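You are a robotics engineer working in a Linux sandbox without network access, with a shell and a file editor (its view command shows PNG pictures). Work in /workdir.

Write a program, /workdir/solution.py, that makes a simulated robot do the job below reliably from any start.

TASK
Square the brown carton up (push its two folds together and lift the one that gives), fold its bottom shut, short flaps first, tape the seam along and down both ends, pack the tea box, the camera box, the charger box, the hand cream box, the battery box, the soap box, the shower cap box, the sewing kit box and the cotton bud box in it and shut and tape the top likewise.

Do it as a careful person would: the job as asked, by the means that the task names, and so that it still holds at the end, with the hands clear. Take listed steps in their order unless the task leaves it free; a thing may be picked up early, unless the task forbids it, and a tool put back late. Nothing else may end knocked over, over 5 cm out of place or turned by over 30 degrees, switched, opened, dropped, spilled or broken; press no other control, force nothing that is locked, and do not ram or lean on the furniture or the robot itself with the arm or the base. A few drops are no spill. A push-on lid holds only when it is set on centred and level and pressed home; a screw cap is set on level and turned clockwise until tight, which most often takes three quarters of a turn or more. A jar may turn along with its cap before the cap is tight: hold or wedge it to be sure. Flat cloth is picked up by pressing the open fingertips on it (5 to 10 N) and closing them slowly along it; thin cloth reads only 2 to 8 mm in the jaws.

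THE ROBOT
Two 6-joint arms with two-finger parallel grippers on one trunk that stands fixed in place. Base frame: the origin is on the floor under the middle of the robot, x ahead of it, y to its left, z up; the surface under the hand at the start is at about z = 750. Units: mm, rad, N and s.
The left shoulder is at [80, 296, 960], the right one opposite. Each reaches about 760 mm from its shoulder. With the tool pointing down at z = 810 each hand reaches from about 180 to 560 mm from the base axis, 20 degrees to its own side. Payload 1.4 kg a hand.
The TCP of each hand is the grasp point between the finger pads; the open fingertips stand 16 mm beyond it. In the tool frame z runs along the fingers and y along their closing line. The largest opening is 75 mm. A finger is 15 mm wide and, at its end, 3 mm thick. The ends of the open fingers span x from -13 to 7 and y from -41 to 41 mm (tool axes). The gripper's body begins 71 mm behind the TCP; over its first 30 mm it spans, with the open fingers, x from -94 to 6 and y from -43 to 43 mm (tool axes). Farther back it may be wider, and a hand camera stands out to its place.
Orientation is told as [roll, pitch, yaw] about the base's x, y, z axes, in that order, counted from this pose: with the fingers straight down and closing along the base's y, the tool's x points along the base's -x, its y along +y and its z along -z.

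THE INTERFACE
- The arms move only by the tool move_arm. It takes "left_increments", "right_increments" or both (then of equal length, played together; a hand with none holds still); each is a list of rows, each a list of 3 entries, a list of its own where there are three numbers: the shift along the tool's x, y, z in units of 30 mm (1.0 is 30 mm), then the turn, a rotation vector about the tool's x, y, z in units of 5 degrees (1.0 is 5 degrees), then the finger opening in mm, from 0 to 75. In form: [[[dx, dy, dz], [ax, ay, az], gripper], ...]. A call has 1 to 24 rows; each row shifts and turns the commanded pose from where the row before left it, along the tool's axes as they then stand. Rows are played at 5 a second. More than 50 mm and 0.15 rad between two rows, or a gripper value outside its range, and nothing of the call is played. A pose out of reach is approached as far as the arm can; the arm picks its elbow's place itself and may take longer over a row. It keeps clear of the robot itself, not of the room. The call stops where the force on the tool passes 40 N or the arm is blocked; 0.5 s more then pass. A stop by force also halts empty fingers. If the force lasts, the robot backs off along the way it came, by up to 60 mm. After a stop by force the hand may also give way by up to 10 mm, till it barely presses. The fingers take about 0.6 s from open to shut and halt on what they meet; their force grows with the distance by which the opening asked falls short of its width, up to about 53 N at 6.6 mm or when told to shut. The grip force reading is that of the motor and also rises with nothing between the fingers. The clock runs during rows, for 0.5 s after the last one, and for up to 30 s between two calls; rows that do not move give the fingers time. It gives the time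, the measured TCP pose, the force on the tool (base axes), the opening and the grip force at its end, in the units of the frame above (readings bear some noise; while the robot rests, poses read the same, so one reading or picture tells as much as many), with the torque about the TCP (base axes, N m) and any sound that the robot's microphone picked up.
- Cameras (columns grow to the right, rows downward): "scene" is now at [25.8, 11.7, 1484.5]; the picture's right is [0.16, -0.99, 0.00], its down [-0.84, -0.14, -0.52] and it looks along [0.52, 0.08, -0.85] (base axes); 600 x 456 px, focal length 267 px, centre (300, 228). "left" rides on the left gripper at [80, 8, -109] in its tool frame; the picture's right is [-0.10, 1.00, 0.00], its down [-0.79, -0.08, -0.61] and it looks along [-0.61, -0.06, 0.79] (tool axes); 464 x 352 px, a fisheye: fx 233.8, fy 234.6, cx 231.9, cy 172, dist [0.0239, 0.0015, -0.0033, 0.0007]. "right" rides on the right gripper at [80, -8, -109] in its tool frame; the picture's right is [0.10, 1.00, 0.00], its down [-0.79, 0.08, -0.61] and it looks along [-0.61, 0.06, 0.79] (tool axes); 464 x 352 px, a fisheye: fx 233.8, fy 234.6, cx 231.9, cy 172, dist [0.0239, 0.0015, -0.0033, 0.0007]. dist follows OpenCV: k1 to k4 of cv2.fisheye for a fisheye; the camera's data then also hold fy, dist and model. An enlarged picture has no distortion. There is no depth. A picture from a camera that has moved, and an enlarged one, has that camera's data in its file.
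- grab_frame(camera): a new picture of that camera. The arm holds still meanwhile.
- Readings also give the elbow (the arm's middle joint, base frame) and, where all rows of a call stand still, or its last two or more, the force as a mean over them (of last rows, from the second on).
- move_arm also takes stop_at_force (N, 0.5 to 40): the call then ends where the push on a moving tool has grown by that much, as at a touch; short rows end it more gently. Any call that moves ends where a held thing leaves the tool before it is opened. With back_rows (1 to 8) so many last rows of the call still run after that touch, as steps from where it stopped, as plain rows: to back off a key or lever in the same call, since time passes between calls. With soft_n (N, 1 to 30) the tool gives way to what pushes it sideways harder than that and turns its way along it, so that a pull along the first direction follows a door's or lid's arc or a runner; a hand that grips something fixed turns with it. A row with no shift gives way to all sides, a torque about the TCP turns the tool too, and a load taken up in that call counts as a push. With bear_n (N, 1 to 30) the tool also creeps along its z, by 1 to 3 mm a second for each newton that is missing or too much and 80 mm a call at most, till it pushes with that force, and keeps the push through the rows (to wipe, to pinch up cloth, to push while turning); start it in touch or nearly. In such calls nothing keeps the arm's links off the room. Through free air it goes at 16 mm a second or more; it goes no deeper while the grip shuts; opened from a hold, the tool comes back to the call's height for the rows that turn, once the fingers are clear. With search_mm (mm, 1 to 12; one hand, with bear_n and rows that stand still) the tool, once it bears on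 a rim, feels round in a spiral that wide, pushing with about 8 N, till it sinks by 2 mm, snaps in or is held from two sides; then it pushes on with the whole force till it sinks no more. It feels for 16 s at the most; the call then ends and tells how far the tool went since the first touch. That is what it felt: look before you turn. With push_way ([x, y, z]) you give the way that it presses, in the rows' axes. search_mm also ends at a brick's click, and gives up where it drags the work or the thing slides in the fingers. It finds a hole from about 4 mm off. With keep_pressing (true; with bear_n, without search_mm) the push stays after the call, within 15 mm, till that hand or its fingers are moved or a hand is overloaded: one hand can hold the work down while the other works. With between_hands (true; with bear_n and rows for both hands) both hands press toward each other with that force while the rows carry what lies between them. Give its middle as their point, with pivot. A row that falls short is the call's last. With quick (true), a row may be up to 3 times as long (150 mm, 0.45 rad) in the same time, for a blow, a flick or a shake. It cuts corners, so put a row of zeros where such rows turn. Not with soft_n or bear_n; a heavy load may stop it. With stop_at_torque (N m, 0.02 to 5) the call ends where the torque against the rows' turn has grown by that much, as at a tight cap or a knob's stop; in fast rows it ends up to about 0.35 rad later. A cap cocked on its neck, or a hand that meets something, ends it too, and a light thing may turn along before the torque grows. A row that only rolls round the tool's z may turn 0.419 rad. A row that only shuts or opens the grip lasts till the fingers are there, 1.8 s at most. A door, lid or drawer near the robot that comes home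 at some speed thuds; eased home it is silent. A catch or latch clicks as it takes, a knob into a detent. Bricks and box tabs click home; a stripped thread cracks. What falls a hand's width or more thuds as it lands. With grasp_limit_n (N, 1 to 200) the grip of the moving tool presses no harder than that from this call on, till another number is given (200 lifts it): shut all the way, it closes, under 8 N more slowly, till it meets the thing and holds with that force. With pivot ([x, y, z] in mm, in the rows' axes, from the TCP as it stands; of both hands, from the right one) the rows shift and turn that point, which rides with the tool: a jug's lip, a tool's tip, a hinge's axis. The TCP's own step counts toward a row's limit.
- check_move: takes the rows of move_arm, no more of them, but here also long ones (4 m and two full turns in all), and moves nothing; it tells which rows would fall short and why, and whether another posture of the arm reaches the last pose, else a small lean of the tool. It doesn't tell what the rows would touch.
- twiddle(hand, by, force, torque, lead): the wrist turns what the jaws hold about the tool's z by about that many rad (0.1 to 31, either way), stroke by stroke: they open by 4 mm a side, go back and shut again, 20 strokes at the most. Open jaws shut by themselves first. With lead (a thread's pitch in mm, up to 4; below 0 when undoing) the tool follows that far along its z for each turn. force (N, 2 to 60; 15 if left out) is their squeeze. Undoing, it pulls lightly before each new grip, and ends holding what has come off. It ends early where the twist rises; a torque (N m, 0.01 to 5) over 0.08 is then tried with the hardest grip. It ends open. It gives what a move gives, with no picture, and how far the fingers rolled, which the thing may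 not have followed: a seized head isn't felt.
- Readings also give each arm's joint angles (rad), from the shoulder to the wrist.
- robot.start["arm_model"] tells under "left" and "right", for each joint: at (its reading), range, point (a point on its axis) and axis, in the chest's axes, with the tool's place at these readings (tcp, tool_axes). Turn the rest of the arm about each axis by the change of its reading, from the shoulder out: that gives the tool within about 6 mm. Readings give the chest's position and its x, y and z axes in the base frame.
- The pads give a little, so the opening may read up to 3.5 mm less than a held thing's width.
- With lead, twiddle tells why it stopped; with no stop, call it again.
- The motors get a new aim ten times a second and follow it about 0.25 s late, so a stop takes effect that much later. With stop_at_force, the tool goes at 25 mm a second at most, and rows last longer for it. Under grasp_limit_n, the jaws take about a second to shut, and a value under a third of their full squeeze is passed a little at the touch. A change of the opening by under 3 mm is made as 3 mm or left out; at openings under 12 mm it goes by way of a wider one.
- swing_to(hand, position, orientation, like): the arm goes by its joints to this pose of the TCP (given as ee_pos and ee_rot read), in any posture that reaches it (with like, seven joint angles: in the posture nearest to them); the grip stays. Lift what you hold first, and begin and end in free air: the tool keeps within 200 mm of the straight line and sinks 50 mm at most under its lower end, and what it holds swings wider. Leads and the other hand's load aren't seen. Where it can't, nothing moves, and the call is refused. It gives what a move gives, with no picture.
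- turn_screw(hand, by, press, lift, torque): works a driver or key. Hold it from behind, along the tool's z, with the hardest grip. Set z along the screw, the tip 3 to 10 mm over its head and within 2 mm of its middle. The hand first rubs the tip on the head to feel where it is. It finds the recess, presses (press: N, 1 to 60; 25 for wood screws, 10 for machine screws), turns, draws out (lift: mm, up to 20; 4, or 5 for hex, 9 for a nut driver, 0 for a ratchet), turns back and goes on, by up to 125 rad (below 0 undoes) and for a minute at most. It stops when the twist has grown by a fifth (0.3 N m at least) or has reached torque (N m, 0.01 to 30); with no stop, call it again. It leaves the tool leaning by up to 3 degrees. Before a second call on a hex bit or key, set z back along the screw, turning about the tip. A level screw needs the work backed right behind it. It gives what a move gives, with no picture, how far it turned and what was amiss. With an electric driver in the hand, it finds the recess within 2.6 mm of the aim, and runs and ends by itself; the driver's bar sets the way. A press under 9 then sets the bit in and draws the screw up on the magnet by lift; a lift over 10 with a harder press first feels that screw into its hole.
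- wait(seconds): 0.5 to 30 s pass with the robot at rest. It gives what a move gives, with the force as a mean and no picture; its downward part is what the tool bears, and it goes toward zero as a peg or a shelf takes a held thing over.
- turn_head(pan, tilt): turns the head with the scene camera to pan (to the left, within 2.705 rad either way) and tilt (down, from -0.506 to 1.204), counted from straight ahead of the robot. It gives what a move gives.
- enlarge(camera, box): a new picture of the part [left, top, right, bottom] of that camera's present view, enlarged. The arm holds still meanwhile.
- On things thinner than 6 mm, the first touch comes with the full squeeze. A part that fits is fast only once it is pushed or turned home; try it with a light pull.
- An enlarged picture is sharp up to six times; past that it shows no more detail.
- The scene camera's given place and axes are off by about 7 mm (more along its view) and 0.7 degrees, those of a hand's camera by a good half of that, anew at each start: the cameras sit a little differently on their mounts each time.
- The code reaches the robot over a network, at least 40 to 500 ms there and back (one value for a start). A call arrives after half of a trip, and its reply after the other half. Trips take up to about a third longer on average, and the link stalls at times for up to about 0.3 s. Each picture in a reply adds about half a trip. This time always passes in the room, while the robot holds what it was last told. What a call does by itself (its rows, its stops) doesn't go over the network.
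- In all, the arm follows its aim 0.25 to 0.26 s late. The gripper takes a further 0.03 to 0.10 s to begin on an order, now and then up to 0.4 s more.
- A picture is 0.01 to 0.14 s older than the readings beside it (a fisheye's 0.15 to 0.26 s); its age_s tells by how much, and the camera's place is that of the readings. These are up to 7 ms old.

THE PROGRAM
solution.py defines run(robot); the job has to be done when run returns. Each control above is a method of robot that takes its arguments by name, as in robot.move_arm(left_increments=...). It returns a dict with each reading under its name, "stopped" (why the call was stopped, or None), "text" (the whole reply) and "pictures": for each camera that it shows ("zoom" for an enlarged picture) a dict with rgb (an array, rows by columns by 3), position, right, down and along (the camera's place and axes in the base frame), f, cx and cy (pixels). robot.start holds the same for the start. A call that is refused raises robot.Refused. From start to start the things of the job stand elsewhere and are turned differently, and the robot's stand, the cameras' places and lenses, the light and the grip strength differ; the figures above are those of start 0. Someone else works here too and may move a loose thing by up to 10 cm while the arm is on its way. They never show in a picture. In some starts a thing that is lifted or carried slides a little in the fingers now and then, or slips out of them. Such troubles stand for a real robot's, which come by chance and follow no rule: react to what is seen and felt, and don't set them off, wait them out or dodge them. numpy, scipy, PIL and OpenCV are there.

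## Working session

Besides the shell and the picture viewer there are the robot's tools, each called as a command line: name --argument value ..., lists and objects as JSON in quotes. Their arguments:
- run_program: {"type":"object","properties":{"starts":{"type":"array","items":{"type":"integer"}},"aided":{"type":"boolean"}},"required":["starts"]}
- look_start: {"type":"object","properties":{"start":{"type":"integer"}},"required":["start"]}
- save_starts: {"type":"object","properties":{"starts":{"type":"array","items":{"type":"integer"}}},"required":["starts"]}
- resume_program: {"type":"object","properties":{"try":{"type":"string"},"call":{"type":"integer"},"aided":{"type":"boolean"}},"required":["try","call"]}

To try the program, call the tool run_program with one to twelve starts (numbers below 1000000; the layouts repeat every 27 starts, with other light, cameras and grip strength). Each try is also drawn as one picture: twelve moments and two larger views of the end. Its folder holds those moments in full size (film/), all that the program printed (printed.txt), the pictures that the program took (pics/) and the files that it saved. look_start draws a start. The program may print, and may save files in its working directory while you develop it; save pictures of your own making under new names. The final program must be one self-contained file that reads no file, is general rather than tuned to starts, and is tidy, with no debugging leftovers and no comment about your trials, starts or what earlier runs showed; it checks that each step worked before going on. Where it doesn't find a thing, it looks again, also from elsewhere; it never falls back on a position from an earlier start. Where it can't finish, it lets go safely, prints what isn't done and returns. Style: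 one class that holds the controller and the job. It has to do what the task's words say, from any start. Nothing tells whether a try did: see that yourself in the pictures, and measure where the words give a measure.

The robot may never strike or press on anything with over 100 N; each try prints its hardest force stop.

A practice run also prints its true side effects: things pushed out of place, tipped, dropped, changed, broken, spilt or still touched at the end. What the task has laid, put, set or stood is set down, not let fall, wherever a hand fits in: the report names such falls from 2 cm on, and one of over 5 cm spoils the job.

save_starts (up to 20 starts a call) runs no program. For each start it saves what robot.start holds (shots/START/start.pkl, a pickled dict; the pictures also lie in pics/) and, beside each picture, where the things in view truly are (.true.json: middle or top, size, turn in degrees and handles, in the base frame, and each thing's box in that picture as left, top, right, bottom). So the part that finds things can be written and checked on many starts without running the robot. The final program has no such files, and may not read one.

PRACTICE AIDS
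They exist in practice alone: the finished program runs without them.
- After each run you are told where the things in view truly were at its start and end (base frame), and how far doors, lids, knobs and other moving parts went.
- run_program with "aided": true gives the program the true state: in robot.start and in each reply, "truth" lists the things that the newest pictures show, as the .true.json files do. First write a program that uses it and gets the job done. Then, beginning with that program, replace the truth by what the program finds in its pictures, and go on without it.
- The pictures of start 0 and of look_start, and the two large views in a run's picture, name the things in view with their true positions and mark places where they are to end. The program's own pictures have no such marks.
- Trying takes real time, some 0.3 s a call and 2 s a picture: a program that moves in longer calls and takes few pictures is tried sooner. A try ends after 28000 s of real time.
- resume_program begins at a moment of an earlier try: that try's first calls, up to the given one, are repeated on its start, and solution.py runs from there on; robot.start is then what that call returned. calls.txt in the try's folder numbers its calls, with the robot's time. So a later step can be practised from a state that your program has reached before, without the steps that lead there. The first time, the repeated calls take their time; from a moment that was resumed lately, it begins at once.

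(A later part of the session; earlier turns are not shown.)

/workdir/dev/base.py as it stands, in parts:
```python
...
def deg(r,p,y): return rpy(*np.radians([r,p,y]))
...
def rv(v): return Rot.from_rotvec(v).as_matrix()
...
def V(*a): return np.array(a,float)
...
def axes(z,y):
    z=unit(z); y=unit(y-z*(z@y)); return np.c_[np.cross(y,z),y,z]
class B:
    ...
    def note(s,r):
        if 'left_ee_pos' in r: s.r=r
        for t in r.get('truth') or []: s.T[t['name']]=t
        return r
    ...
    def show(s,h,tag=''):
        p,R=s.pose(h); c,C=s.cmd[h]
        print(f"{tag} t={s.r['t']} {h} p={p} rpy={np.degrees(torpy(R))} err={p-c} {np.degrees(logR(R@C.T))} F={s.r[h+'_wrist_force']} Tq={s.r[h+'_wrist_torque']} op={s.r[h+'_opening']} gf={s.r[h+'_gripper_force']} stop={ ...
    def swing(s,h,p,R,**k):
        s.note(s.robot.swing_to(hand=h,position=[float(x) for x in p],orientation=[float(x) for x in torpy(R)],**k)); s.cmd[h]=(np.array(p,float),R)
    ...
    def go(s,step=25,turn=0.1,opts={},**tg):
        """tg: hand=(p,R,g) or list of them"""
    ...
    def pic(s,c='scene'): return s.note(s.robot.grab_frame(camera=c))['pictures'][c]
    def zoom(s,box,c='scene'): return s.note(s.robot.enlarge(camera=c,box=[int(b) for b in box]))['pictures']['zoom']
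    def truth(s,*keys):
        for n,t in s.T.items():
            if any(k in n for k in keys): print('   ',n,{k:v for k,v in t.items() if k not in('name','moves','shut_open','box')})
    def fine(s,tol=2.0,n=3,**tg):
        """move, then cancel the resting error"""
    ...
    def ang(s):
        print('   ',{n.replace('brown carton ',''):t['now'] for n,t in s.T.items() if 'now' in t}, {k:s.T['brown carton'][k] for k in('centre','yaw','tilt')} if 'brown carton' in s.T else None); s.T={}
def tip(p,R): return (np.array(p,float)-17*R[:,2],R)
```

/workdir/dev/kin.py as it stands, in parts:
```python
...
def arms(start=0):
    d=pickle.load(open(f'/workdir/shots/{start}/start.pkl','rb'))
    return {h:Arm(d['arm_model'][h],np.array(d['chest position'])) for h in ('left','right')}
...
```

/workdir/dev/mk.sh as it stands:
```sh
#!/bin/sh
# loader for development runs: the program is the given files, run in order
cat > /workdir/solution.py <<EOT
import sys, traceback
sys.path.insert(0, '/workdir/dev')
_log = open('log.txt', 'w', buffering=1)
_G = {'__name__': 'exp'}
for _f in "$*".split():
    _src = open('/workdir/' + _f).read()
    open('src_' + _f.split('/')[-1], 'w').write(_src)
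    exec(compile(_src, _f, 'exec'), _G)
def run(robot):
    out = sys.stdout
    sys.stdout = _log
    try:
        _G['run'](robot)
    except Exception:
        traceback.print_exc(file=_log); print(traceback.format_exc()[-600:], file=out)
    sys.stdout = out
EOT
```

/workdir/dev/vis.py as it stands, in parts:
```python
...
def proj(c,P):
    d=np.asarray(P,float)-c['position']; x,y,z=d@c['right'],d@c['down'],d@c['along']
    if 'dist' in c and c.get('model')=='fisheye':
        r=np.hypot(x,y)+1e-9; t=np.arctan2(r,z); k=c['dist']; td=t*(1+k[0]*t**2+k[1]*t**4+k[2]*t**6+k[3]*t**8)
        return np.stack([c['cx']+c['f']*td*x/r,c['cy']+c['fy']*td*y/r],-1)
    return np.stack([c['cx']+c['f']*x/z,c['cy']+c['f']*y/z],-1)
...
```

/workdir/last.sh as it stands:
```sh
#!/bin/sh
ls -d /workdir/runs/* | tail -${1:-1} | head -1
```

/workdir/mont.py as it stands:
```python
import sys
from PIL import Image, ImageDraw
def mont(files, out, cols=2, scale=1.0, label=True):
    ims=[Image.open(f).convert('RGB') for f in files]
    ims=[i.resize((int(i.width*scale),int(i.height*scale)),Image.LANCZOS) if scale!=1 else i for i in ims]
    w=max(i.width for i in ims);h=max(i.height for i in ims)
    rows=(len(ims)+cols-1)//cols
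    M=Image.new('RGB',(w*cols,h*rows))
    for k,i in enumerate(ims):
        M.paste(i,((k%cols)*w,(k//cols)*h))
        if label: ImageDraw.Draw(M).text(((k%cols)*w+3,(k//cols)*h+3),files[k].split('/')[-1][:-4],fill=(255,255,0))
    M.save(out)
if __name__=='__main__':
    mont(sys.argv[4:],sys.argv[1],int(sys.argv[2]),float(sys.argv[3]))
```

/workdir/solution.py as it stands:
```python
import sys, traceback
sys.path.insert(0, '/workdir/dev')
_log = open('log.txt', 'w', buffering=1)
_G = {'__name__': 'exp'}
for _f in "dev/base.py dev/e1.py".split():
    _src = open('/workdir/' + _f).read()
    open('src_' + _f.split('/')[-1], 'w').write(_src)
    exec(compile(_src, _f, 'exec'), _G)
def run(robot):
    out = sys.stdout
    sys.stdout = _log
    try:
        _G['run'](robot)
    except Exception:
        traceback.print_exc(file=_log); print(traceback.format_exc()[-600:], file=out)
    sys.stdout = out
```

run_program --starts '[1]' --aided true

```text
start 1: the program ran to its end; ended at 22 s after 21 calls; force stops 0; side effects: post carton right is still touched; picture: runs/009_start1/film.png
truly, at the start (base frame, mm): brown carton middle [470.0, -60.0, 752.0], turned -90.0 degrees; tea box middle [409.0, 318.0, 773.0], turned -147.0 degrees; brown carton inside top [425.0, -60.0, 838.0], turned -90.0 degrees; camera box middle [517.0, 304.0, 772.0], turned 94.0 degrees; charger box middle [616.0, 211.0, 767.0], turned -134.0 degrees; hand cream box middle [540.0, 130.0, 768.0], turned -87.0 degrees; battery box middle [711.0, -104.0, 764.0], turned -3.0 degrees; soap box middle [449.0, 214.0, 762.0], turned 11.0 degrees; shower cap box middle [713.0, 95.0, 762.0], turned -14.0 degrees; sewing kit box middle [340.0, 221.0, 760.0], turned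 140.0 degrees; cotton bud box middle [660.0, -239.0, 761.0], turned 65.0 degrees; blue tape gun middle [488.0, -461.0, 779.0], turned 2.0 degrees; brown carton back bottom flap middle [376.0, -230.0, 762.0], turned to 0.0 degrees (shut 90.0, open 0.0); brown carton left bottom flap middle [380.0, -25.0, 759.0], turned to 0.0 degrees (shut 90.0, open 0.0); brown carton left wall middle [470.0, -25.0, 759.0], turned to 2.0 degrees (shut 90.0, open 0.0); brown carton front bottom flap middle [376.0, -60.0, 752.0], turned to 0.0 degrees (shut 90.0, open 0.0)
truly, at the end (base frame, mm): brown carton middle [471.0, -56.0, 763.0], turned -90.0 degrees; tea box middle [409.0, 318.0, 773.0], turned -147.0 degrees; brown carton inside top [426.0, -47.0, 849.0], turned -90.0 degrees; camera box middle [517.0, 304.0, 772.0], turned 94.0 degrees; charger box middle [616.0, 211.0, 767.0], turned -134.0 degrees; hand cream box middle [540.0, 130.0, 768.0], turned -87.0 degrees; battery box middle [711.0, -104.0, 764.0], turned -3.0 degrees; soap box middle [449.0, 214.0, 762.0], turned 11.0 degrees; shower cap box middle [713.0, 95.0, 762.0], turned -14.0 degrees; sewing kit box middle [340.0, 221.0, 760.0], turned 140.0 degrees; cotton bud box middle [660.0, -239.0, 761.0], turned 65.0 degrees; brown carton left wall middle [471.0, 11.0, 820.0], turned to 44.7 degrees (shut 90.0, open 0.0); brown carton left bottom flap middle [381.0, 12.0, 820.0], turned to 0.0 degrees (shut 90.0, open 0.0); brown carton right wall middle [470.0, -231.0, 840.0], turned to 44.7 degrees (shut 90.0, open 0.0); brown carton right bottom flap middle [380.0, -230.0, 839.0], turned to -0.0 degrees (shut 90.0, open 0.0); brown carton back wall middle [470.0, -164.0, 897.0], turned to 135.3 degrees (shut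 90.0, open 0.0)
truly, parts that move: brown carton back bottom flap turns from 90 (shut) to 0 (open) degrees: 0 at the start, 0 to 0 on the way, 0 at the end; brown carton left bottom flap turns from 90 (shut) to 0 (open) degrees: 0 at the start, 0 to 0 on the way, 0 at the end; brown carton left wall turns from 90 (shut) to 0 (open) degrees: 2 at the start, 2 to 80.3 on the way, 44.7 at the end; brown carton front bottom flap turns from 90 (shut) to 0 (open) degrees: 0 at the start, 0 to 0 on the way, 0 at the end; brown carton back wall turns from 90 (shut) to 0 (open) degrees: 178 at the start, 99.7 to 178 on the way, 135.3 at the end; brown carton right wall turns from 90 (shut) to 0 (open) degrees: 2 at the start, 2 to 80.3 on the way, 44.7 at the end; brown carton right bottom flap turns from 90 (shut) to 0 (open) degrees: -0 at the start, -0 to -0 on the way, -0 at the end
```

```bash
cd /workdir; D=$(./last.sh); cat $D/log.txt; python3 mont.py tmp/a.png 4 0.66 $(ls $D/pics/*.png | tail -n +4)
```

```text
 t=4.5 left p=[441.1  82.9 784. ] rpy=[-34.78  -0.23  -0.11] err=[4.46 2.31 3.97] [ 0.44 -1.05 -0.16] F=[-0.2, -0.3, 1.0] Tq=[0.08, -0.03, -0.03] op=0.0 gf=40.0 stop=None
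 t=4.5 right p=[ 435.3 -368.6  787.4] rpy=[10.03 -0.29  0.  ] err=[ 2.62 -2.13  5.5 ] [-0.32 -0.75  0.18] F=[-0.3, 0.2, 1.8] Tq=[-0.07, 0.0, 0.02] op=0.0 gf=40.3 stop=None
 t=6.1 left p=[440.5  83.  761.8] rpy=[-34.78   0.    -0.11] err=[3.86 2.41 5.77] [ 0.44 -0.83 -0.16] F=[-0.9, 1.3, 2.0] Tq=[0.06, 0.0, -0.02] op=0.0 gf=40.9 stop=None
 t=6.1 right p=[ 436.1 -369.   765.5] rpy=[10.03 -0.29 -0.11] err=[ 3.42 -2.53  7.6 ] [-0.32 -0.75  0.07] F=[0.5, -1.1, 4.2] Tq=[0.04, 0.06, -0.01] op=0.0 gf=40.3 stop=None
 t=8.1 left p=[438.7  73.2 761.7] rpy=[-34.89   0.69   0.4 ] err=[2.06 8.61 5.67] [ 0.33 -0.14  0.35] F=[-6.9, 4.3, 4.2] Tq=[0.01, -0.07, -0.09] op=0.0 gf=40.1 stop=None
 t=8.1 right p=[ 436.4 -365.   765.2] rpy=[ 6.02 -0.29 -0.63] err=[  3.72 -26.53   7.3 ] [-4.33 -0.72 -0.44] F=[3.7, -7.0, 5.6] Tq=[-0.02, -0.08, 0.01] op=0.0 gf=40.0 stop=None
    {'back bottom flap': 0.0, 'left bottom flap': 0.0, 'left wall': 2.0, 'front bottom flap': 0.0, 'back wall': 178.0, 'right wall': 2.0, 'right bottom flap': -0.0} {'centre': [470.0, -60.0, 752.0], 'yaw': -90.0, 'tilt': 0}
 t=10.1 left p=[438.7  73.3 761.8] rpy=[-34.89   0.69   0.29] err=[2.06 8.71 5.77] [ 0.33 -0.14  0.24] F=[-4.6, 4.5, 3.7] Tq=[0.01, -0.07, -0.07] op=0.0 gf=40.3 stop=None
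 t=10.1 right p=[ 431.3 -350.5  785.8] rpy=[10.89  0.92  0.29] err=[ -3.7  -10.79 -10.13] [-3.12  0.91  0.31] F=[0.7, -2.3, -2.9] Tq=[-0.12, -0.01, -0.02] op=0.0 gf=40.2 stop=None
    {'right wall': 2.0, 'left wall': 2.0, 'right bottom flap': -0.0, 'left bottom flap': 0.0, 'back wall': 178.0} {'centre': [469.0, -57.0, 757.0], 'yaw': -91.0, 'tilt': 3}
 t=11.5 left p=[438.7  73.3 761.8] rpy=[-34.89   0.69   0.29] err=[2.06 8.71 5.77] [ 0.33 -0.14  0.24] F=[-3.5, 4.9, 4.8] Tq=[-0.02, -0.07, -0.03] op=0.0 gf=41.3 stop=None
 t=11.5 right p=[ 432.2 -348.7  811.5] rpy=[14.38  0.57  0.4 ] err=[ -2.8  -14.98 -10.71] [-3.62  0.56  0.42] F=[-3.4, -1.8, -1.9] Tq=[-0.17, -0.05, -0.03] op=0.0 gf=40.0 stop=None
    {'right wall': 2.0, 'left wall': 2.0, 'right bottom flap': -0.0, 'left bottom flap': 0.0, 'back wall': 178.0} {'centre': [469.0, -57.0, 765.0], 'yaw': -91.0, 'tilt': 6}
 t=13.6 left p=[438.7  73.3 761.8] rpy=[-34.89   0.69   0.4 ] err=[2.06 8.71 5.77] [ 0.33 -0.14  0.35] F=[-4.2, 4.6, 3.7] Tq=[-0.05, -0.05, -0.07] op=0.0 gf=40.1 stop=None
 t=13.6 right p=[ 434.8 -340.1  855. ] rpy=[18.16  0.    0.4 ] err=[ -0.2  -31.61 -13.84] [-7.84 -0.03  0.4 ] F=[-0.3, -5.8, -0.3] Tq=[-0.19, 0.02, -0.01] op=0.0 gf=39.8 stop=None
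    {'right wall': 2.0, 'left wall': 2.0, 'left bottom flap': 0.0, 'right bottom flap': -0.0, 'back wall': 178.0} {'centre': [470.0, -54.0, 777.0], 'yaw': -90.0, 'tilt': 12}
 t=15.7 left p=[438.7  73.5 761.8] rpy=[-34.89   0.69   0.4 ] err=[2.06 8.91 5.77] [ 0.33 -0.14  0.35] F=[-3.7, 4.3, 4.8] Tq=[-0.03, -0.07, -0.02] op=0.0 gf=39.5 stop=None
 t=15.7 right p=[ 440.1 -329.1  887.8] rpy=[21.08 -2.41  0.4 ] err=[  5.1  -60.59 -15.13] [-12.9   -2.44   0.13] F=[-1.4, -12.5, 0.5] Tq=[-0.28, -0.02, 0.08] op=0.0 gf=40.4 stop=None
    {'left wall': 2.0, 'right wall': 2.0, 'left bottom flap': 0.0, 'right bottom flap': -0.0, 'back wall': 178.0} {'centre': [471.0, -51.0, 787.0], 'yaw': -90.0, 'tilt': 17}
 t=18.4 left p=[438.8  74.6 761.6] rpy=[-34.61   1.09   0.92] err=[ 2.16 10.01  5.57] [0.61 0.27 0.86] F=[-3.7, 4.4, 4.2] Tq=[-0.03, 0.02, -0.02] op=0.0 gf=40.2 stop=None
 t=18.4 right p=[ 435.7 -202.3  919.2] rpy=[44.18 -0.23  0.11] err=[  0.7  -10.07  -2.61] [-1.82 -0.23  0.11] F=[0.9, -2.5, 0.5] Tq=[-0.09, 0.0, 0.04] op=0.0 gf=39.8 stop=None
    {'right wall': 80.3, 'right bottom flap': -0.0, 'left wall': 80.3, 'left bottom flap': 0.0, 'back wall': 99.7} {'centre': [470.0, -56.0, 763.0], 'yaw': -91.0, 'tilt': 5}
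    {'left wall': 44.7, 'left bottom flap': 0.0, 'right wall': 44.7, 'right bottom flap': -0.0, 'back wall': 135.3} {'centre': [471.0, -56.0, 763.0], 'yaw': -90.0, 'tilt': 5}
```

View /workdir/tmp/a.png

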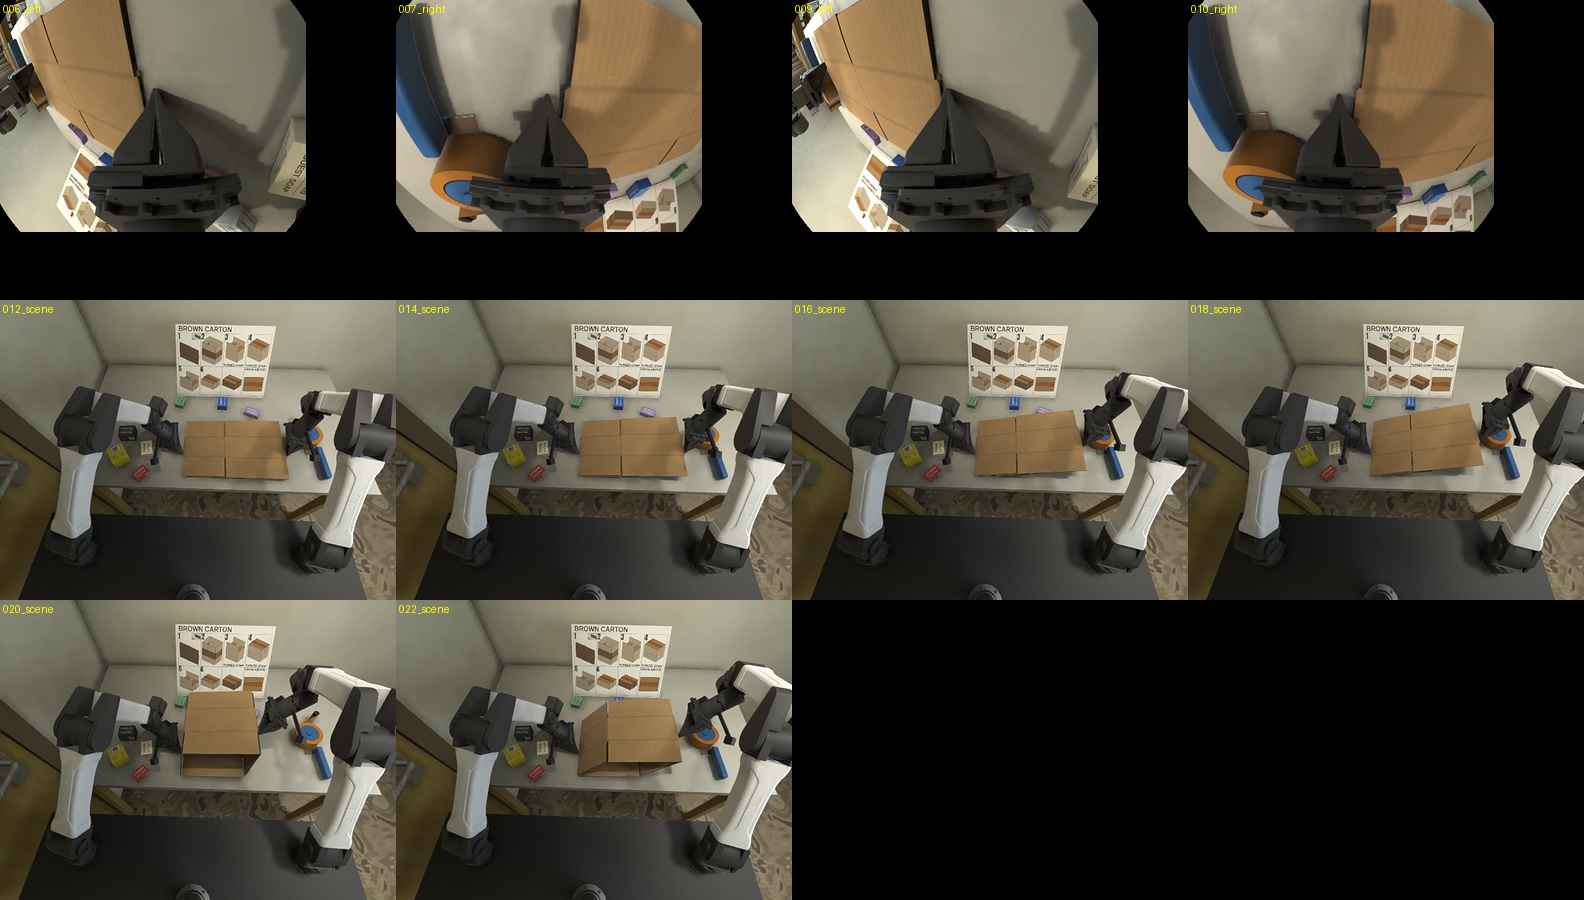

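```bash
cd /workdir; cat runs/009_start1/calls.txt | tr '\n' ';'; cat > dev/e1.py <<'EOF'
def run(robot):
    s=B(robot); s.grip={'left':0,'right':0}
    def at(a,R=150,d=0):
        t=np.radians(a); return tip((435,-176-R*np.cos(t)-d*np.sin(t),752+R*np.sin(t)-d*np.cos(t)),deg(45,0,0))
    s.go(step=8,right=[at(60),at(40),at(30,190,20)]); s.pic(); s.ang()
    s.note(robot.wait(seconds=10)); s.pic(); s.ang()
    s.go(step=8,left=(None,deg(-50,0,0)))
    s.go(step=8,right=[at(20,150,10),at(40),at(60),at(80),at(100),at(115)]); s.show('right'); s.pic(); s.ang()
    s.go(step=8,right=[at(100),at(80),at(60),at(40)]); s.pic(); s.ang()
    s.go(step=8,right=[at(60),at(80),at(100),at(120),at(135)]); s.show('right'); s.pic(); s.ang()
    s.note(robot.wait(seconds=10)); s.pic(); s.ang()
    s.go(step=8,right=[at(120),at(100),at(80),at(60),at(40)]); s.pic(); s.ang()
    s.note(robot.wait(seconds=10)); s.pic(); s.ang()
EOF
dev/mk.sh dev/base.py dev/e1.py
```

```text
1 2.4 s move_arm;2 3.7 s move_arm;3 4.5 s move_arm;4 6.1 s move_arm;5 6.2 s grab_frame;6 6.2 s grab_frame;7 8.1 s move_arm;8 8.1 s grab_frame;9 8.2 s grab_frame;10 10.1 s move_arm;11 10.1 s grab_frame;12 11.5 s move_arm;13 11.6 s grab_frame;14 13.6 s move_arm;15 13.7 s grab_frame;16 15.7 s move_arm;17 15.7 s grab_frame;18 18.4 s move_arm;19 18.4 s grab_frame;20 21.9 s move_arm;21 21.9 s grab_frame;
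```

resume_program --try "runs/009_start1" --call 19 --aided true

```text
start 1: the program ran to its end; ended at 89 s after 21 calls; force stops 0; side effects: post carton left is still touched; post hand cream is still touched; picture: runs/010_start1/film.png
truly, at the start (base frame, mm): brown carton middle [470.0, -60.0, 752.0], turned -90.0 degrees; tea box middle [409.0, 318.0, 773.0], turned -147.0 degrees; brown carton inside top [425.0, -60.0, 838.0], turned -90.0 degrees; camera box middle [517.0, 304.0, 772.0], turned 94.0 degrees; charger box middle [616.0, 211.0, 767.0], turned -134.0 degrees; hand cream box middle [540.0, 130.0, 768.0], turned -87.0 degrees; battery box middle [711.0, -104.0, 764.0], turned -3.0 degrees; soap box middle [449.0, 214.0, 762.0], turned 11.0 degrees; shower cap box middle [713.0, 95.0, 762.0], turned -14.0 degrees; sewing kit box middle [340.0, 221.0, 760.0], turned 140.0 degrees; cotton bud box middle [660.0, -239.0, 761.0], turned 65.0 degrees; blue tape gun middle [488.0, -461.0, 779.0], turned 2.0 degrees; brown carton back bottom flap middle [376.0, -230.0, 762.0], turned to 0.0 degrees (shut 90.0, open 0.0); brown carton left bottom flap middle [380.0, -25.0, 759.0], turned to 0.0 degrees (shut 90.0, open 0.0); brown carton left wall middle [470.0, -25.0, 759.0], turned to 2.0 degrees (shut 90.0, open 0.0); brown carton front bottom flap middle [376.0, -60.0, 752.0], turned to 0.0 degrees (shut 90.0, open 0.0)
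truly, at the end (base frame, mm): brown carton middle [469.0, -70.0, 754.0], turned -89.0 degrees; tea box middle [409.0, 318.0, 773.0], turned -147.0 degrees; brown carton inside top [424.0, -73.0, 841.0], turned -89.0 degrees; camera box middle [517.0, 304.0, 772.0], turned 94.0 degrees; charger box middle [616.0, 211.0, 767.0], turned -134.0 degrees; hand cream box middle [539.0, 129.0, 768.0], turned -87.0 degrees; battery box middle [711.0, -104.0, 764.0], turned -3.0 degrees; soap box middle [449.0, 214.0, 762.0], turned 11.0 degrees; shower cap box middle [713.0, 95.0, 762.0], turned -14.0 degrees; sewing kit box middle [340.0, 221.0, 760.0], turned 140.0 degrees; cotton bud box middle [660.0, -239.0, 761.0], turned 65.0 degrees; brown carton back wall middle [472.0, -237.0, 793.0], turned to 166.9 degrees (shut 90.0, open 0.0); brown carton back bottom flap middle [378.0, -239.0, 793.0], turned to 0.0 degrees (shut 90.0, open 0.0); brown carton right wall middle [473.0, -274.0, 769.0], turned to 13.1 degrees (shut 90.0, open 0.0); brown carton left wall middle [468.0, -33.0, 778.0], turned to 13.1 degrees (shut 90.0, open 0.0); brown carton right bottom flap middle [383.0, -276.0, 769.0], turned to -0.0 degrees (shut 90.0, open 0.0)
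truly, parts that move: brown carton back bottom flap turns from 90 (shut) to 0 (open) degrees: 0 at the start, 0 to 0 on the way, 0 at the end; brown carton left bottom flap turns from 90 (shut) to 0 (open) degrees: 0 at the start, 0 to 0 on the way, 0 at the end; brown carton left wall turns from 90 (shut) to 0 (open) degrees: 2 at the start, 2 to 80.3 on the way, 13.1 at the end; brown carton front bottom flap turns from 90 (shut) to 0 (open) degrees: 0 at the start, 0 to 0.3 on the way, 0.2 at the end; brown carton back wall turns from 90 (shut) to 0 (open) degrees: 178 at the start, 99.7 to 178 on the way, 166.9 at the end; brown carton right bottom flap turns from 90 (shut) to 0 (open) degrees: -0 at the start, -0 to -0 on the way, -0 at the end; brown carton right top flap turns from 90 (shut) to 0 (open) degrees: -0 at the start, -0 to -0 on the way, -0 at the end; brown carton left top flap turns from 90 (shut) to 0 (open) degrees: 0 at the start, 0 to 0 on the way, 0 at the end
```

```bash
cd /workdir; D=$(./last.sh); cat $D/log.txt; python3 mont.py tmp/a.png 4 0.66 $(ls $D/pics/*.png | tail -n 8)
```

```text
    {'right bottom flap': -0.0, 'left wall': 20.5, 'left bottom flap': 0.0, 'back wall': 159.5, 'right top flap': -0.0, 'front bottom flap': 0.3, 'back bottom flap': 0.0} {'centre': [471.0, -56.0, 752.0], 'yaw': -91.0, 'tilt': 0}
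    {'left wall': 20.5, 'left bottom flap': 0.0, 'right bottom flap': -0.0, 'back wall': 159.5, 'front bottom flap': 0.3} {'centre': [471.0, -56.0, 752.0], 'yaw': -91.0, 'tilt': 0}
 t=45.0 right p=[ 434.9 -116.2  903. ] rpy=[46.7   0.69 -0.17] err=[-0.1   8.43  3.03] [ 1.7   0.68 -0.18] F=[6.9, -1.0, 0.3] Tq=[0.03, 0.06, 0.02] op=0.0 gf=40.1 stop=None
    {'left wall': 13.1, 'right bottom flap': -0.0, 'left bottom flap': 0.0, 'back wall': 166.9, 'back bottom flap': 0.0, 'front bottom flap': 0.3, 'left top flap': 0.0} {'centre': [469.0, -70.0, 755.0], 'yaw': -89.0, 'tilt': 1}
    {'back wall': 166.9, 'left wall': 13.1, 'back bottom flap': 0.0, 'right bottom flap': -0.0, 'left bottom flap': 0.0} {'centre': [469.0, -70.0, 755.0], 'yaw': -89.0, 'tilt': 1}
 t=59.3 right p=[435.8 -71.9 884.2] rpy=[47.38 -0.52 -0.11] err=[ 0.8  10.05 14.11] [ 2.38 -0.52 -0.1 ] F=[3.5, -0.5, 1.2] Tq=[0.02, 0.04, 0.04] op=0.0 gf=39.8 stop=None
    {'left wall': 13.1, 'left bottom flap': 0.0, 'front bottom flap': 0.3, 'back wall': 166.9, 'left top flap': 0.0, 'front top flap': 0.6} {'centre': [469.0, -70.0, 755.0], 'yaw': -89.0, 'tilt': 1}
    {'left wall': 13.1, 'left bottom flap': 0.0, 'front bottom flap': 0.2, 'left top flap': 0.0, 'back wall': 166.9} {'centre': [469.0, -70.0, 755.0], 'yaw': -89.0, 'tilt': 1}
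    {'left wall': 13.1, 'back wall': 166.9, 'left bottom flap': 0.0, 'back bottom flap': 0.0, 'right bottom flap': -0.0} {'centre': [469.0, -70.0, 755.0], 'yaw': -89.0, 'tilt': 1}
    {'back wall': 166.9, 'back bottom flap': 0.0, 'left wall': 13.1, 'right bottom flap': -0.0, 'left bottom flap': 0.0} {'centre': [469.0, -70.0, 754.0], 'yaw': -89.0, 'tilt': 1}
```

View /workdir/tmp/a.png

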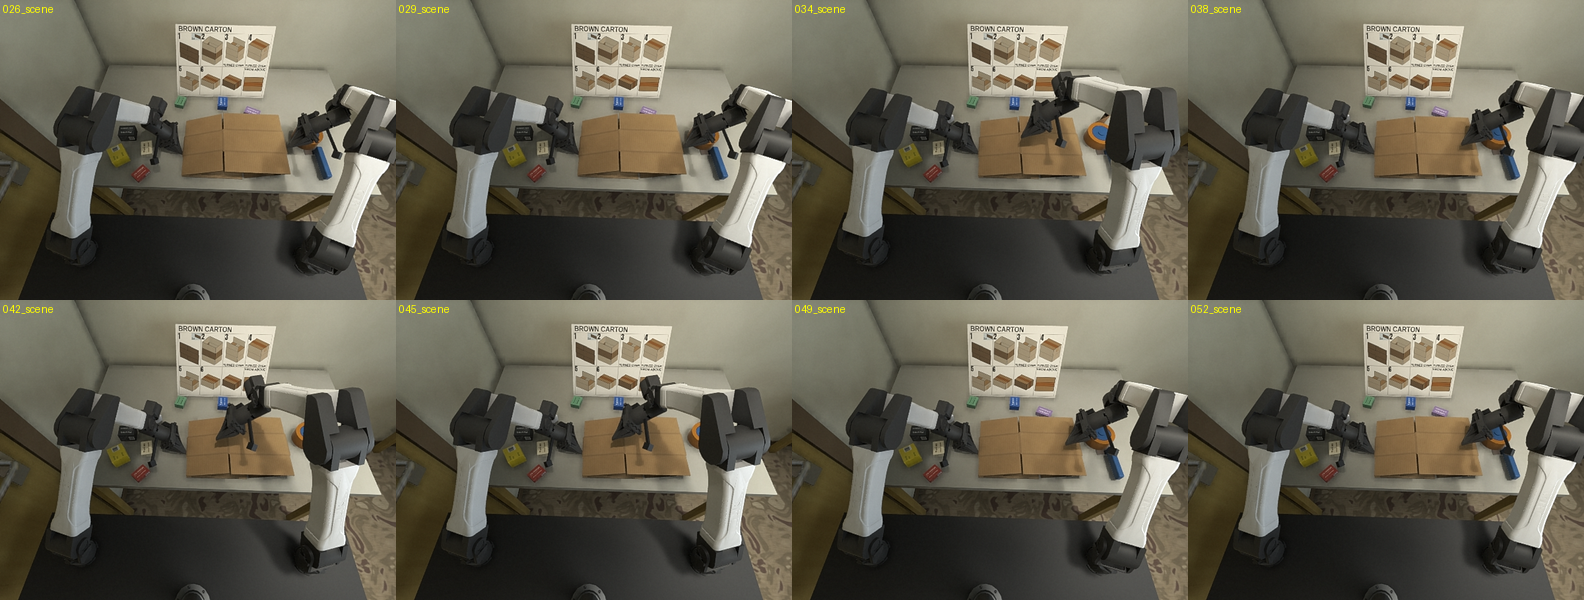

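```bash
cd /workdir; cat > dev/e1.py <<'EOF'
def run(robot):
    s=B(robot); s.grip={'left':0,'right':0}
    def at(a,R=150,d=0):
        t=np.radians(a); return tip((435,-176-R*np.cos(t)-d*np.sin(t),752+R*np.sin(t)-d*np.cos(t)),deg(55,0,0))
    s.go(step=8,left=(None,deg(-45,0,0)))
    s.go(step=12,right=[at(100),at(115)]); s.show('right'); s.pic(); s.ang()
    s.go(step=12,right=[at(100),at(80),at(60)]); s.pic(); s.ang()
    s.go(step=12,right=[at(80),at(100),at(120),at(140)]); s.show('right'); s.pic(); s.ang()
    s.go(step=12,right=[at(120),at(100),at(80),at(60)]); s.pic(); s.ang()
EOF
dev/mk.sh dev/base.py dev/e1.py
```

```text
(no output)
```

resume_program --try "runs/009_start1" --call 19 --aided true

```text
start 1: the program ran to its end; ended at 35 s after 9 calls; force stops 0; side effects: post carton is still touched; post carton right bottom is still touched; picture: runs/011_start1/film.png
truly, at the start (base frame, mm): brown carton middle [470.0, -60.0, 752.0], turned -90.0 degrees; tea box middle [409.0, 318.0, 773.0], turned -147.0 degrees; brown carton inside top [425.0, -60.0, 838.0], turned -90.0 degrees; camera box middle [517.0, 304.0, 772.0], turned 94.0 degrees; charger box middle [616.0, 211.0, 767.0], turned -134.0 degrees; hand cream box middle [540.0, 130.0, 768.0], turned -87.0 degrees; battery box middle [711.0, -104.0, 764.0], turned -3.0 degrees; soap box middle [449.0, 214.0, 762.0], turned 11.0 degrees; shower cap box middle [713.0, 95.0, 762.0], turned -14.0 degrees; sewing kit box middle [340.0, 221.0, 760.0], turned 140.0 degrees; cotton bud box middle [660.0, -239.0, 761.0], turned 65.0 degrees; blue tape gun middle [488.0, -461.0, 779.0], turned 2.0 degrees; brown carton back bottom flap middle [376.0, -230.0,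 762.0], turned to 0.0 degrees (shut 90.0, open 0.0); brown carton left bottom flap middle [380.0, -25.0, 759.0], turned to 0.0 degrees (shut 90.0, open 0.0); brown carton left wall middle [470.0, -25.0, 759.0], turned to 2.0 degrees (shut 90.0, open 0.0); brown carton front bottom flap middle [376.0, -60.0, 752.0], turned to 0.0 degrees (shut 90.0, open 0.0)
truly, at the end (base frame, mm): brown carton middle [485.0, -49.0, 790.0], turned -84.0 degrees; tea box middle [409.0, 318.0, 773.0], turned -147.0 degrees; brown carton inside top [447.0, -32.0, 877.0], turned -84.0 degrees; camera box middle [517.0, 304.0, 772.0], turned 94.0 degrees; charger box middle [616.0, 211.0, 767.0], turned -134.0 degrees; hand cream box middle [540.0, 130.0, 768.0], turned -87.0 degrees; soap box middle [449.0, 214.0, 762.0], turned 11.0 degrees; shower cap box middle [713.0, 95.0, 762.0], turned -14.0 degrees; sewing kit box middle [340.0, 221.0, 760.0], turned 140.0 degrees; cotton bud box middle [660.0, -239.0, 761.0], turned 65.0 degrees; brown carton right bottom flap middle [419.0, -229.0, 890.0], turned to 1.2 degrees (shut 90.0, open 0.0); brown carton right wall middle [508.0, -223.0, 882.0], turned to 33.8 degrees (shut 90.0, open 0.0); brown carton back bottom flap middle [413.0, -169.0, 927.0], turned to 0.1 degrees (shut 90.0, open 0.0); brown carton left wall middle [483.0, 12.0, 827.0], turned to 33.8 degrees (shut 90.0, open 0.0); brown carton left bottom flap middle [394.0, 4.0, 835.0], turned to 0.0 degrees (shut 90.0, open 0.0); brown carton back wall middle [506.0, -161.0, 919.0], turned to 146.2 degrees (shut 90.0, open 0.0)
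truly, parts that move: brown carton back bottom flap turns from 90 (shut) to 0 (open) degrees: 0 at the start, 0 to 0.1 on the way, 0.1 at the end; brown carton left bottom flap turns from 90 (shut) to 0 (open) degrees: 0 at the start, 0 to 0 on the way, 0 at the end; brown carton left wall turns from 90 (shut) to 0 (open) degrees: 2 at the start, 2 to 80.3 on the way, 33.8 at the end; brown carton front bottom flap turns from 90 (shut) to 0 (open) degrees: 0 at the start, 0 to 1 on the way, 1 at the end; brown carton right wall turns from 90 (shut) to 0 (open) degrees: 80.3 at the start, 31.4 to 80.3 on the way, 33.8 at the end; brown carton right bottom flap turns from 90 (shut) to 0 (open) degrees: -0 at the start, -0 to 1.2 on the way, 1.2 at the end; brown carton back wall turns from 90 (shut) to 0 (open) degrees: 99.7 at the start, 99.7 to 155.7 on the way, 146.2 at the end; brown carton right top flap turns from 90 (shut) to 0 (open) degrees: -0 at the start, -0 to -0 on the way, -0 at the end
```

```bash
cd /workdir; D=$(./last.sh); cat $D/log.txt; python3 mont.py tmp/a.png 4 0.66 $(ls $D/pics/*.png | tail -n 4)
```

```text
 t=21.6 right p=[ 439.4 -139.   911.6] rpy=[55.81  1.32 -2.86] err=[  4.4  -12.47  13.9 ] [ 0.84  1.3  -2.87] F=[2.2, -11.5, 5.6] Tq=[-0.12, 0.08, 0.07] op=0.0 gf=40.1 stop=None
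    {'right wall': 31.4, 'right bottom flap': -0.0, 'left wall': 31.4, 'left bottom flap': 0.0, 'back wall': 148.6, 'right top flap': -0.0, 'front bottom flap': 0.3, 'back bottom flap': 0.0} {'centre': [473.0, -32.0, 826.0], 'yaw': -89.0, 'tilt': 38}
    {'right wall': 36.0, 'right bottom flap': -0.0, 'left wall': 36.0, 'back wall': 144.0, 'left bottom flap': 0.0, 'back bottom flap': 0.0, 'right top flap': -0.0, 'front bottom flap': 0.3} {'centre': [472.0, -59.0, 784.0], 'yaw': -90.0, 'tilt': 15}
 t=29.8 right p=[429.6 -58.6 880.6] rpy=[60.22  1.83  0.52] err=[-5.4  16.42 22.43] [5.21 1.86 0.43] F=[0.4, -0.7, 1.9] Tq=[0.13, 0.0, -0.02] op=0.0 gf=40.5 stop=None
    {'front bottom flap': 1.0, 'left wall': 24.3, 'left bottom flap': 0.0, 'back bottom flap': 0.0, 'left top flap': -0.0, 'back wall': 155.7, 'right bottom flap': 0.2} {'centre': [486.0, -11.0, 847.0], 'yaw': -80.0, 'tilt': 52}
    {'right bottom flap': 1.2, 'right wall': 33.8, 'back bottom flap': 0.1, 'left wall': 33.8, 'left bottom flap': 0.0, 'back wall': 146.2, 'front bottom flap': 1.0, 'left top flap': -0.0} {'centre': [485.0, -49.0, 790.0], 'yaw': -84.0, 'tilt': 15}
```

View /workdir/tmp/a.png

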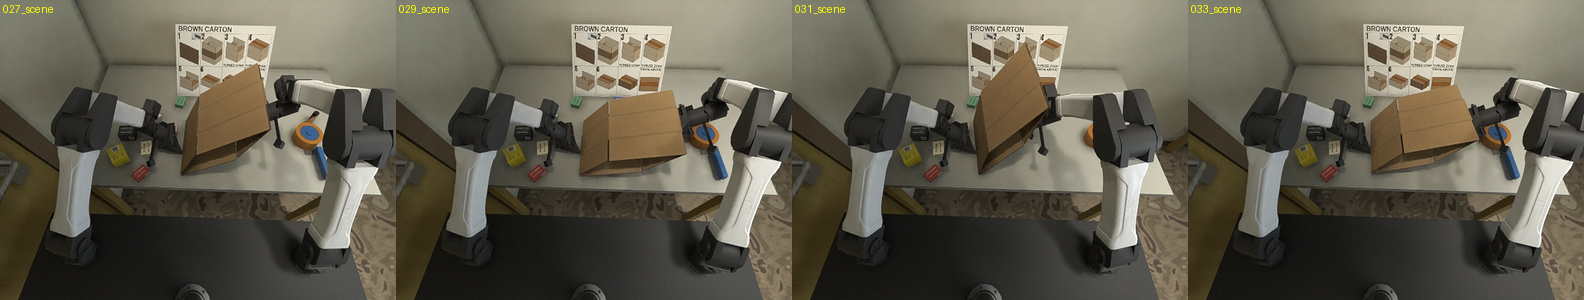

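```bash
cd /workdir
cat > dev/e1.py <<'EOF'
from vis import proj
def run(robot):
    s=B(robot)
    c=s.r['pictures']['scene']
    def zo(P,w):
        u=proj(c,P); s.zoom([u[0]-w,u[1]-w*.76,u[0]+w,u[1]+w*.76])
    RL=deg(-20,0,0)
    s.go(right=(V(420,-481,850),deg(0,0,0),60),left=tip((470,0,850),RL)+(0,))
    s.go(right=(V(420,-481,772),deg(0,0,0),60),left=tip((470,0,740),RL),step=12)
    s.go(right=(None,None,0))
    s.go(right=(V(420,-481,950),),step=20)
    # nose down, tool pointing left
    R=axes(V(0,1,0),V(1,0,0))
    s.go(right=(V(500,-300,1050),rv(V(0,.4,0))@axes(V(0,1,-1),V(1,0,0))@rv(V(0,0,0))),step=20) if 0 else None
    s.swing('right',V(560,-200,1040),R); s.show('right'); s.pic(); s.truth('gun')
    def at(x,z,lean=0,y=-200):
        Q=rv(V(0,-np.radians(lean),0))@R
        return (V(x,y,z)-Q@V(-208,-33,0),Q)
    s.fine(right=at(530,800)); s.show('right'); zo([520,-200,780],60); s.truth('gun')
    off=s.cmd['right'][0]-at(530,800)[0]
    def A(*a): p,Q=at(*a); return (p+off,Q)
    s.go(right=A(530,750),step=8); s.show('right'); zo([520,-200,780],60)
    for x in (490,450,400):
        s.go(right=A(x,750),step=8); s.show('right'); zo([x+30,-200,780],60); s.truth('gun')
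    s.go(right=A(400,830),step=8); s.show('right'); zo([430,-200,780],60)
EOF
dev/mk.sh dev/base.py dev/e1.py
```

```text
(no output)
```

run_program --starts '[1]' --aided true

```text
start 1: the program ran to its end; ended at 10 s after 5 calls; force stops 0; side effects: post carton left is still touched; post gun is still touched; picture: runs/012_start1/film.png
truly, at the start (base frame, mm): brown carton middle [470.0, -60.0, 752.0], turned -90.0 degrees; tea box middle [409.0, 318.0, 773.0], turned -147.0 degrees; brown carton inside top [425.0, -60.0, 838.0], turned -90.0 degrees; camera box middle [517.0, 304.0, 772.0], turned 94.0 degrees; charger box middle [616.0, 211.0, 767.0], turned -134.0 degrees; hand cream box middle [540.0, 130.0, 768.0], turned -87.0 degrees; battery box middle [711.0, -104.0, 764.0], turned -3.0 degrees; soap box middle [449.0, 214.0, 762.0], turned 11.0 degrees; shower cap box middle [713.0, 95.0, 762.0], turned -14.0 degrees; sewing kit box middle [340.0, 221.0, 760.0], turned 140.0 degrees; cotton bud box middle [660.0, -239.0, 761.0], turned 65.0 degrees; blue tape gun middle [488.0, -461.0, 779.0], turned 2.0 degrees; brown carton back bottom flap middle [376.0, -230.0, 762.0], turned to 0.0 degrees (shut 90.0, open 0.0); brown carton left bottom flap middle [380.0, -25.0, 759.0], turned to 0.0 degrees (shut 90.0, open 0.0); brown carton left wall middle [470.0, -25.0, 759.0], turned to 2.0 degrees (shut 90.0, open 0.0); brown carton front bottom flap middle [376.0, -60.0, 752.0], turned to 0.0 degrees (shut 90.0, open 0.0)
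truly, at the end (base frame, mm): brown carton middle [470.0, -61.0, 752.0], turned -90.0 degrees; tea box middle [409.0, 318.0, 773.0], turned -147.0 degrees; brown carton inside top [425.0, -60.0, 838.0], turned -90.0 degrees; camera box middle [517.0, 304.0, 772.0], turned 94.0 degrees; charger box middle [616.0, 211.0, 767.0], turned -134.0 degrees; hand cream box middle [540.0, 130.0, 768.0], turned -87.0 degrees; battery box middle [711.0, -104.0, 764.0], turned -3.0 degrees; soap box middle [449.0, 214.0, 762.0], turned 11.0 degrees; shower cap box middle [713.0, 95.0, 762.0], turned -14.0 degrees; sewing kit box middle [340.0, 221.0, 760.0], turned 140.0 degrees; cotton bud box middle [660.0, -239.0, 761.0], turned 65.0 degrees; brown carton left wall middle [470.0, -25.0, 759.0], turned to 2.0 degrees (shut 90.0, open 0.0); brown carton left top flap middle [560.0, -25.0, 759.0], turned to 0.0 degrees (shut 90.0, open 0.0); blue tape gun middle [482.0, -461.0, 929.0], turned -2.0 degrees; brown carton left bottom flap middle [380.0, -25.0, 759.0], turned to 0.0 degrees (shut 90.0, open 0.0); brown carton front top flap middle [564.0, -61.0, 752.0], turned to 0.0 degrees (shut 90.0, open 0.0)
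truly, parts that move: brown carton back bottom flap turns from 90 (shut) to 0 (open) degrees: 0 at the start, 0 to 0 on the way, 0 at the end; brown carton left bottom flap turns from 90 (shut) to 0 (open) degrees: 0 at the start, 0 to 0 on the way, 0 at the end; brown carton left wall turns from 90 (shut) to 0 (open) degrees: 2 at the start, 2 to 2 on the way, 2 at the end; brown carton front bottom flap turns from 90 (shut) to 0 (open) degrees: 0 at the start, 0 to 0 on the way, 0 at the end; brown carton left top flap turns from 90 (shut) to 0 (open) degrees: 0 at the start, 0 to 0 on the way, 0 at the end; brown carton front top flap turns from 90 (shut) to 0 (open) degrees: 0 at the start, 0 to 0 on the way, 0 at the end
dev/e1.py:15: UserWarning: Gimbal lock detected. Setting third angle to zero since it is not possible to uniquely determine all angles.
Traceback (most recent call last):
  File "solution.py", line 13, in run
    _G['run'](robot)
    ~~~~~~~~~^^^^^^^
  File "dev/e1.py", line 15, in run
  File "dev/base.py", line 29, in swing
Refused: it found no way there; nothing moved
```

```bash
cd /workdir; D=$(./last.sh); cat $D/log.txt; python3 mont.py tmp/a.png 4 0.66 $(ls $D/pics/*.png | tail -n +4)
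```

```text
Traceback (most recent call last):
  File "solution.py", line 13, in run
    _G['run'](robot)
    ~~~~~~~~~^^^^^^^
  File "dev/e1.py", line 15, in run
  File "dev/base.py", line 29, in swing
Refused: it found no way there; nothing movedTraceback (most recent call last):
  File "/workdir/mont.py", line 14, in <module>
    mont(sys.argv[4:],sys.argv[1],int(sys.argv[2]),float(sys.argv[3]))
    ~~~~^^^^^^^^^^^^^^^^^^^^^^^^^^^^^^^^^^^^^^^^^^^^^^^^^^^^^^^^^^^^^^
  File "/workdir/mont.py", line 6, in mont
    w=max(i.width for i in ims);h=max(i.height for i in ims)
ValueError: max() iterable argument is empty
```

View /workdir/tmp/a.png

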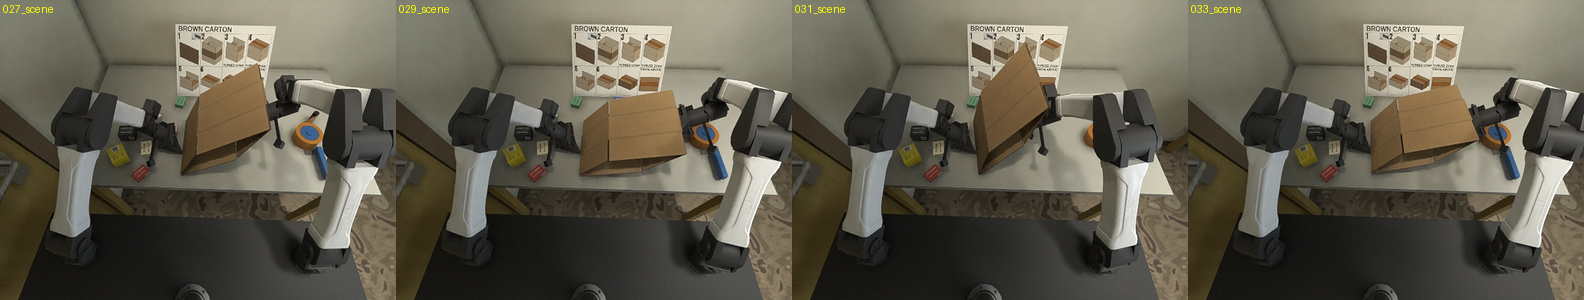

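```bash
cd /workdir; cat > dev/ik.py <<'EOF'
import numpy as np
LO=np.array([-2.58,-1.536,0.035,-1.536,0.035,-2.059]); HI=np.array([3.02,2.059,3.054,1.536,3.107,2.059])
L1,L2,A2=264.0,np.hypot(245,60),np.arctan2(60,245)
def ik(h,p,R):
    """p (...,3), R (...,3,3) -> q (...,6), margin (rad; <0 unreachable)"""
    sg=1 if h=='left' else -1
    p=np.asarray(p,float); x,z=R[...,0],R[...,2]
    W=p-166.3*z-44*x-np.array([60.2,300.*sg,960.1])
    az=np.arctan2(W[...,1],W[...,0]); c,s=np.cos(az),np.sin(az)
    def loc(v): return v[...,0]*c+v[...,1]*s,-v[...,0]*s+v[...,1]*c,v[...,2]
    zr,zt,zz=loc(z); xr,xt,xz=loc(x)
    psi=np.arcsin(np.clip(zt,-1,1)); phi=np.arctan2(-zz,zr)
    dn=-(xr*np.sin(phi)+xz*np.cos(phi))
    lf=-(xr*np.cos(phi)-xz*np.sin(phi))*np.sin(psi)+xt*np.cos(psi)
    roll=np.arctan2(lf,dn)
    r=np.hypot(W[...,0],W[...,1])-20-74*np.cos(phi); hz=W[...,2]+74*np.sin(phi)
    d=np.hypot(r,hz); ce=(d*d-L1*L1-L2*L2)/(2*L1*L2)
    e=np.arccos(np.clip(ce,-1,1))
    q2=np.arctan2(r,hz)-np.arctan2(L2*np.sin(e),L1+L2*np.cos(e))
    qe=e+A2; qw=phi-q2-qe+np.pi/2
    qw=(qw+np.pi)%(2*np.pi)-np.pi
    q=np.stack([-sg*az,q2,qe,qw,np.pi/2+psi,roll],-1)
    m=np.minimum((q-LO).min(-1),(HI-q).min(-1))
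    return q,np.minimum(m,(L1+L2-d)/100)
if __name__=='__main__':
    from kin import *
    A=arms(); rng=np.random.default_rng(0); np.set_printoptions(precision=3,suppress=True)
    for h in A:
        for i in range(3):
            q=np.array([0,.5,1.5,0.5,1.57,0])+rng.uniform(-1,1,6)*.8
            p,R=A[h].fk(q); print(h,q,ik(h,p,R))
EOF
cd dev; python3 ik.py
```

```text
left [ 0.219  0.132  0.766 -0.274  2.071  0.66 ] (array([ 0.218,  0.132,  0.764, -0.272,  2.071, -0.661]), np.float64(0.17605627822882752))
left [ 0.171  0.867  1.57   1.196  2.075 -0.796] (array([0.17 , 0.868, 1.569, 1.196, 2.076, 0.796]), np.float64(0.33989630503481516))
left [ 0.572 -0.246  1.867 -0.019  2.151  0.066] (array([ 0.571, -0.246,  1.867, -0.019,  2.15 , -0.066]), np.float64(0.9568544510620303))
right [-0.32   0.376  0.745 -0.101  1.843  0.236] (array([-0.32 ,  0.377,  0.744, -0.101,  1.298,  0.235]), np.float64(0.16288911550370413))
right [0.185 0.314 2.296 1.269 1.867 0.241] (array([0.185, 0.314, 2.295, 1.27 , 1.275, 0.241]), np.float64(0.26611247432877194))
right [ 0.302  0.322  0.916  0.854  1.611 -0.304] (array([ 0.302,  0.323,  0.915,  0.855,  1.531, -0.304]), np.float64(0.29116831881295696))
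```

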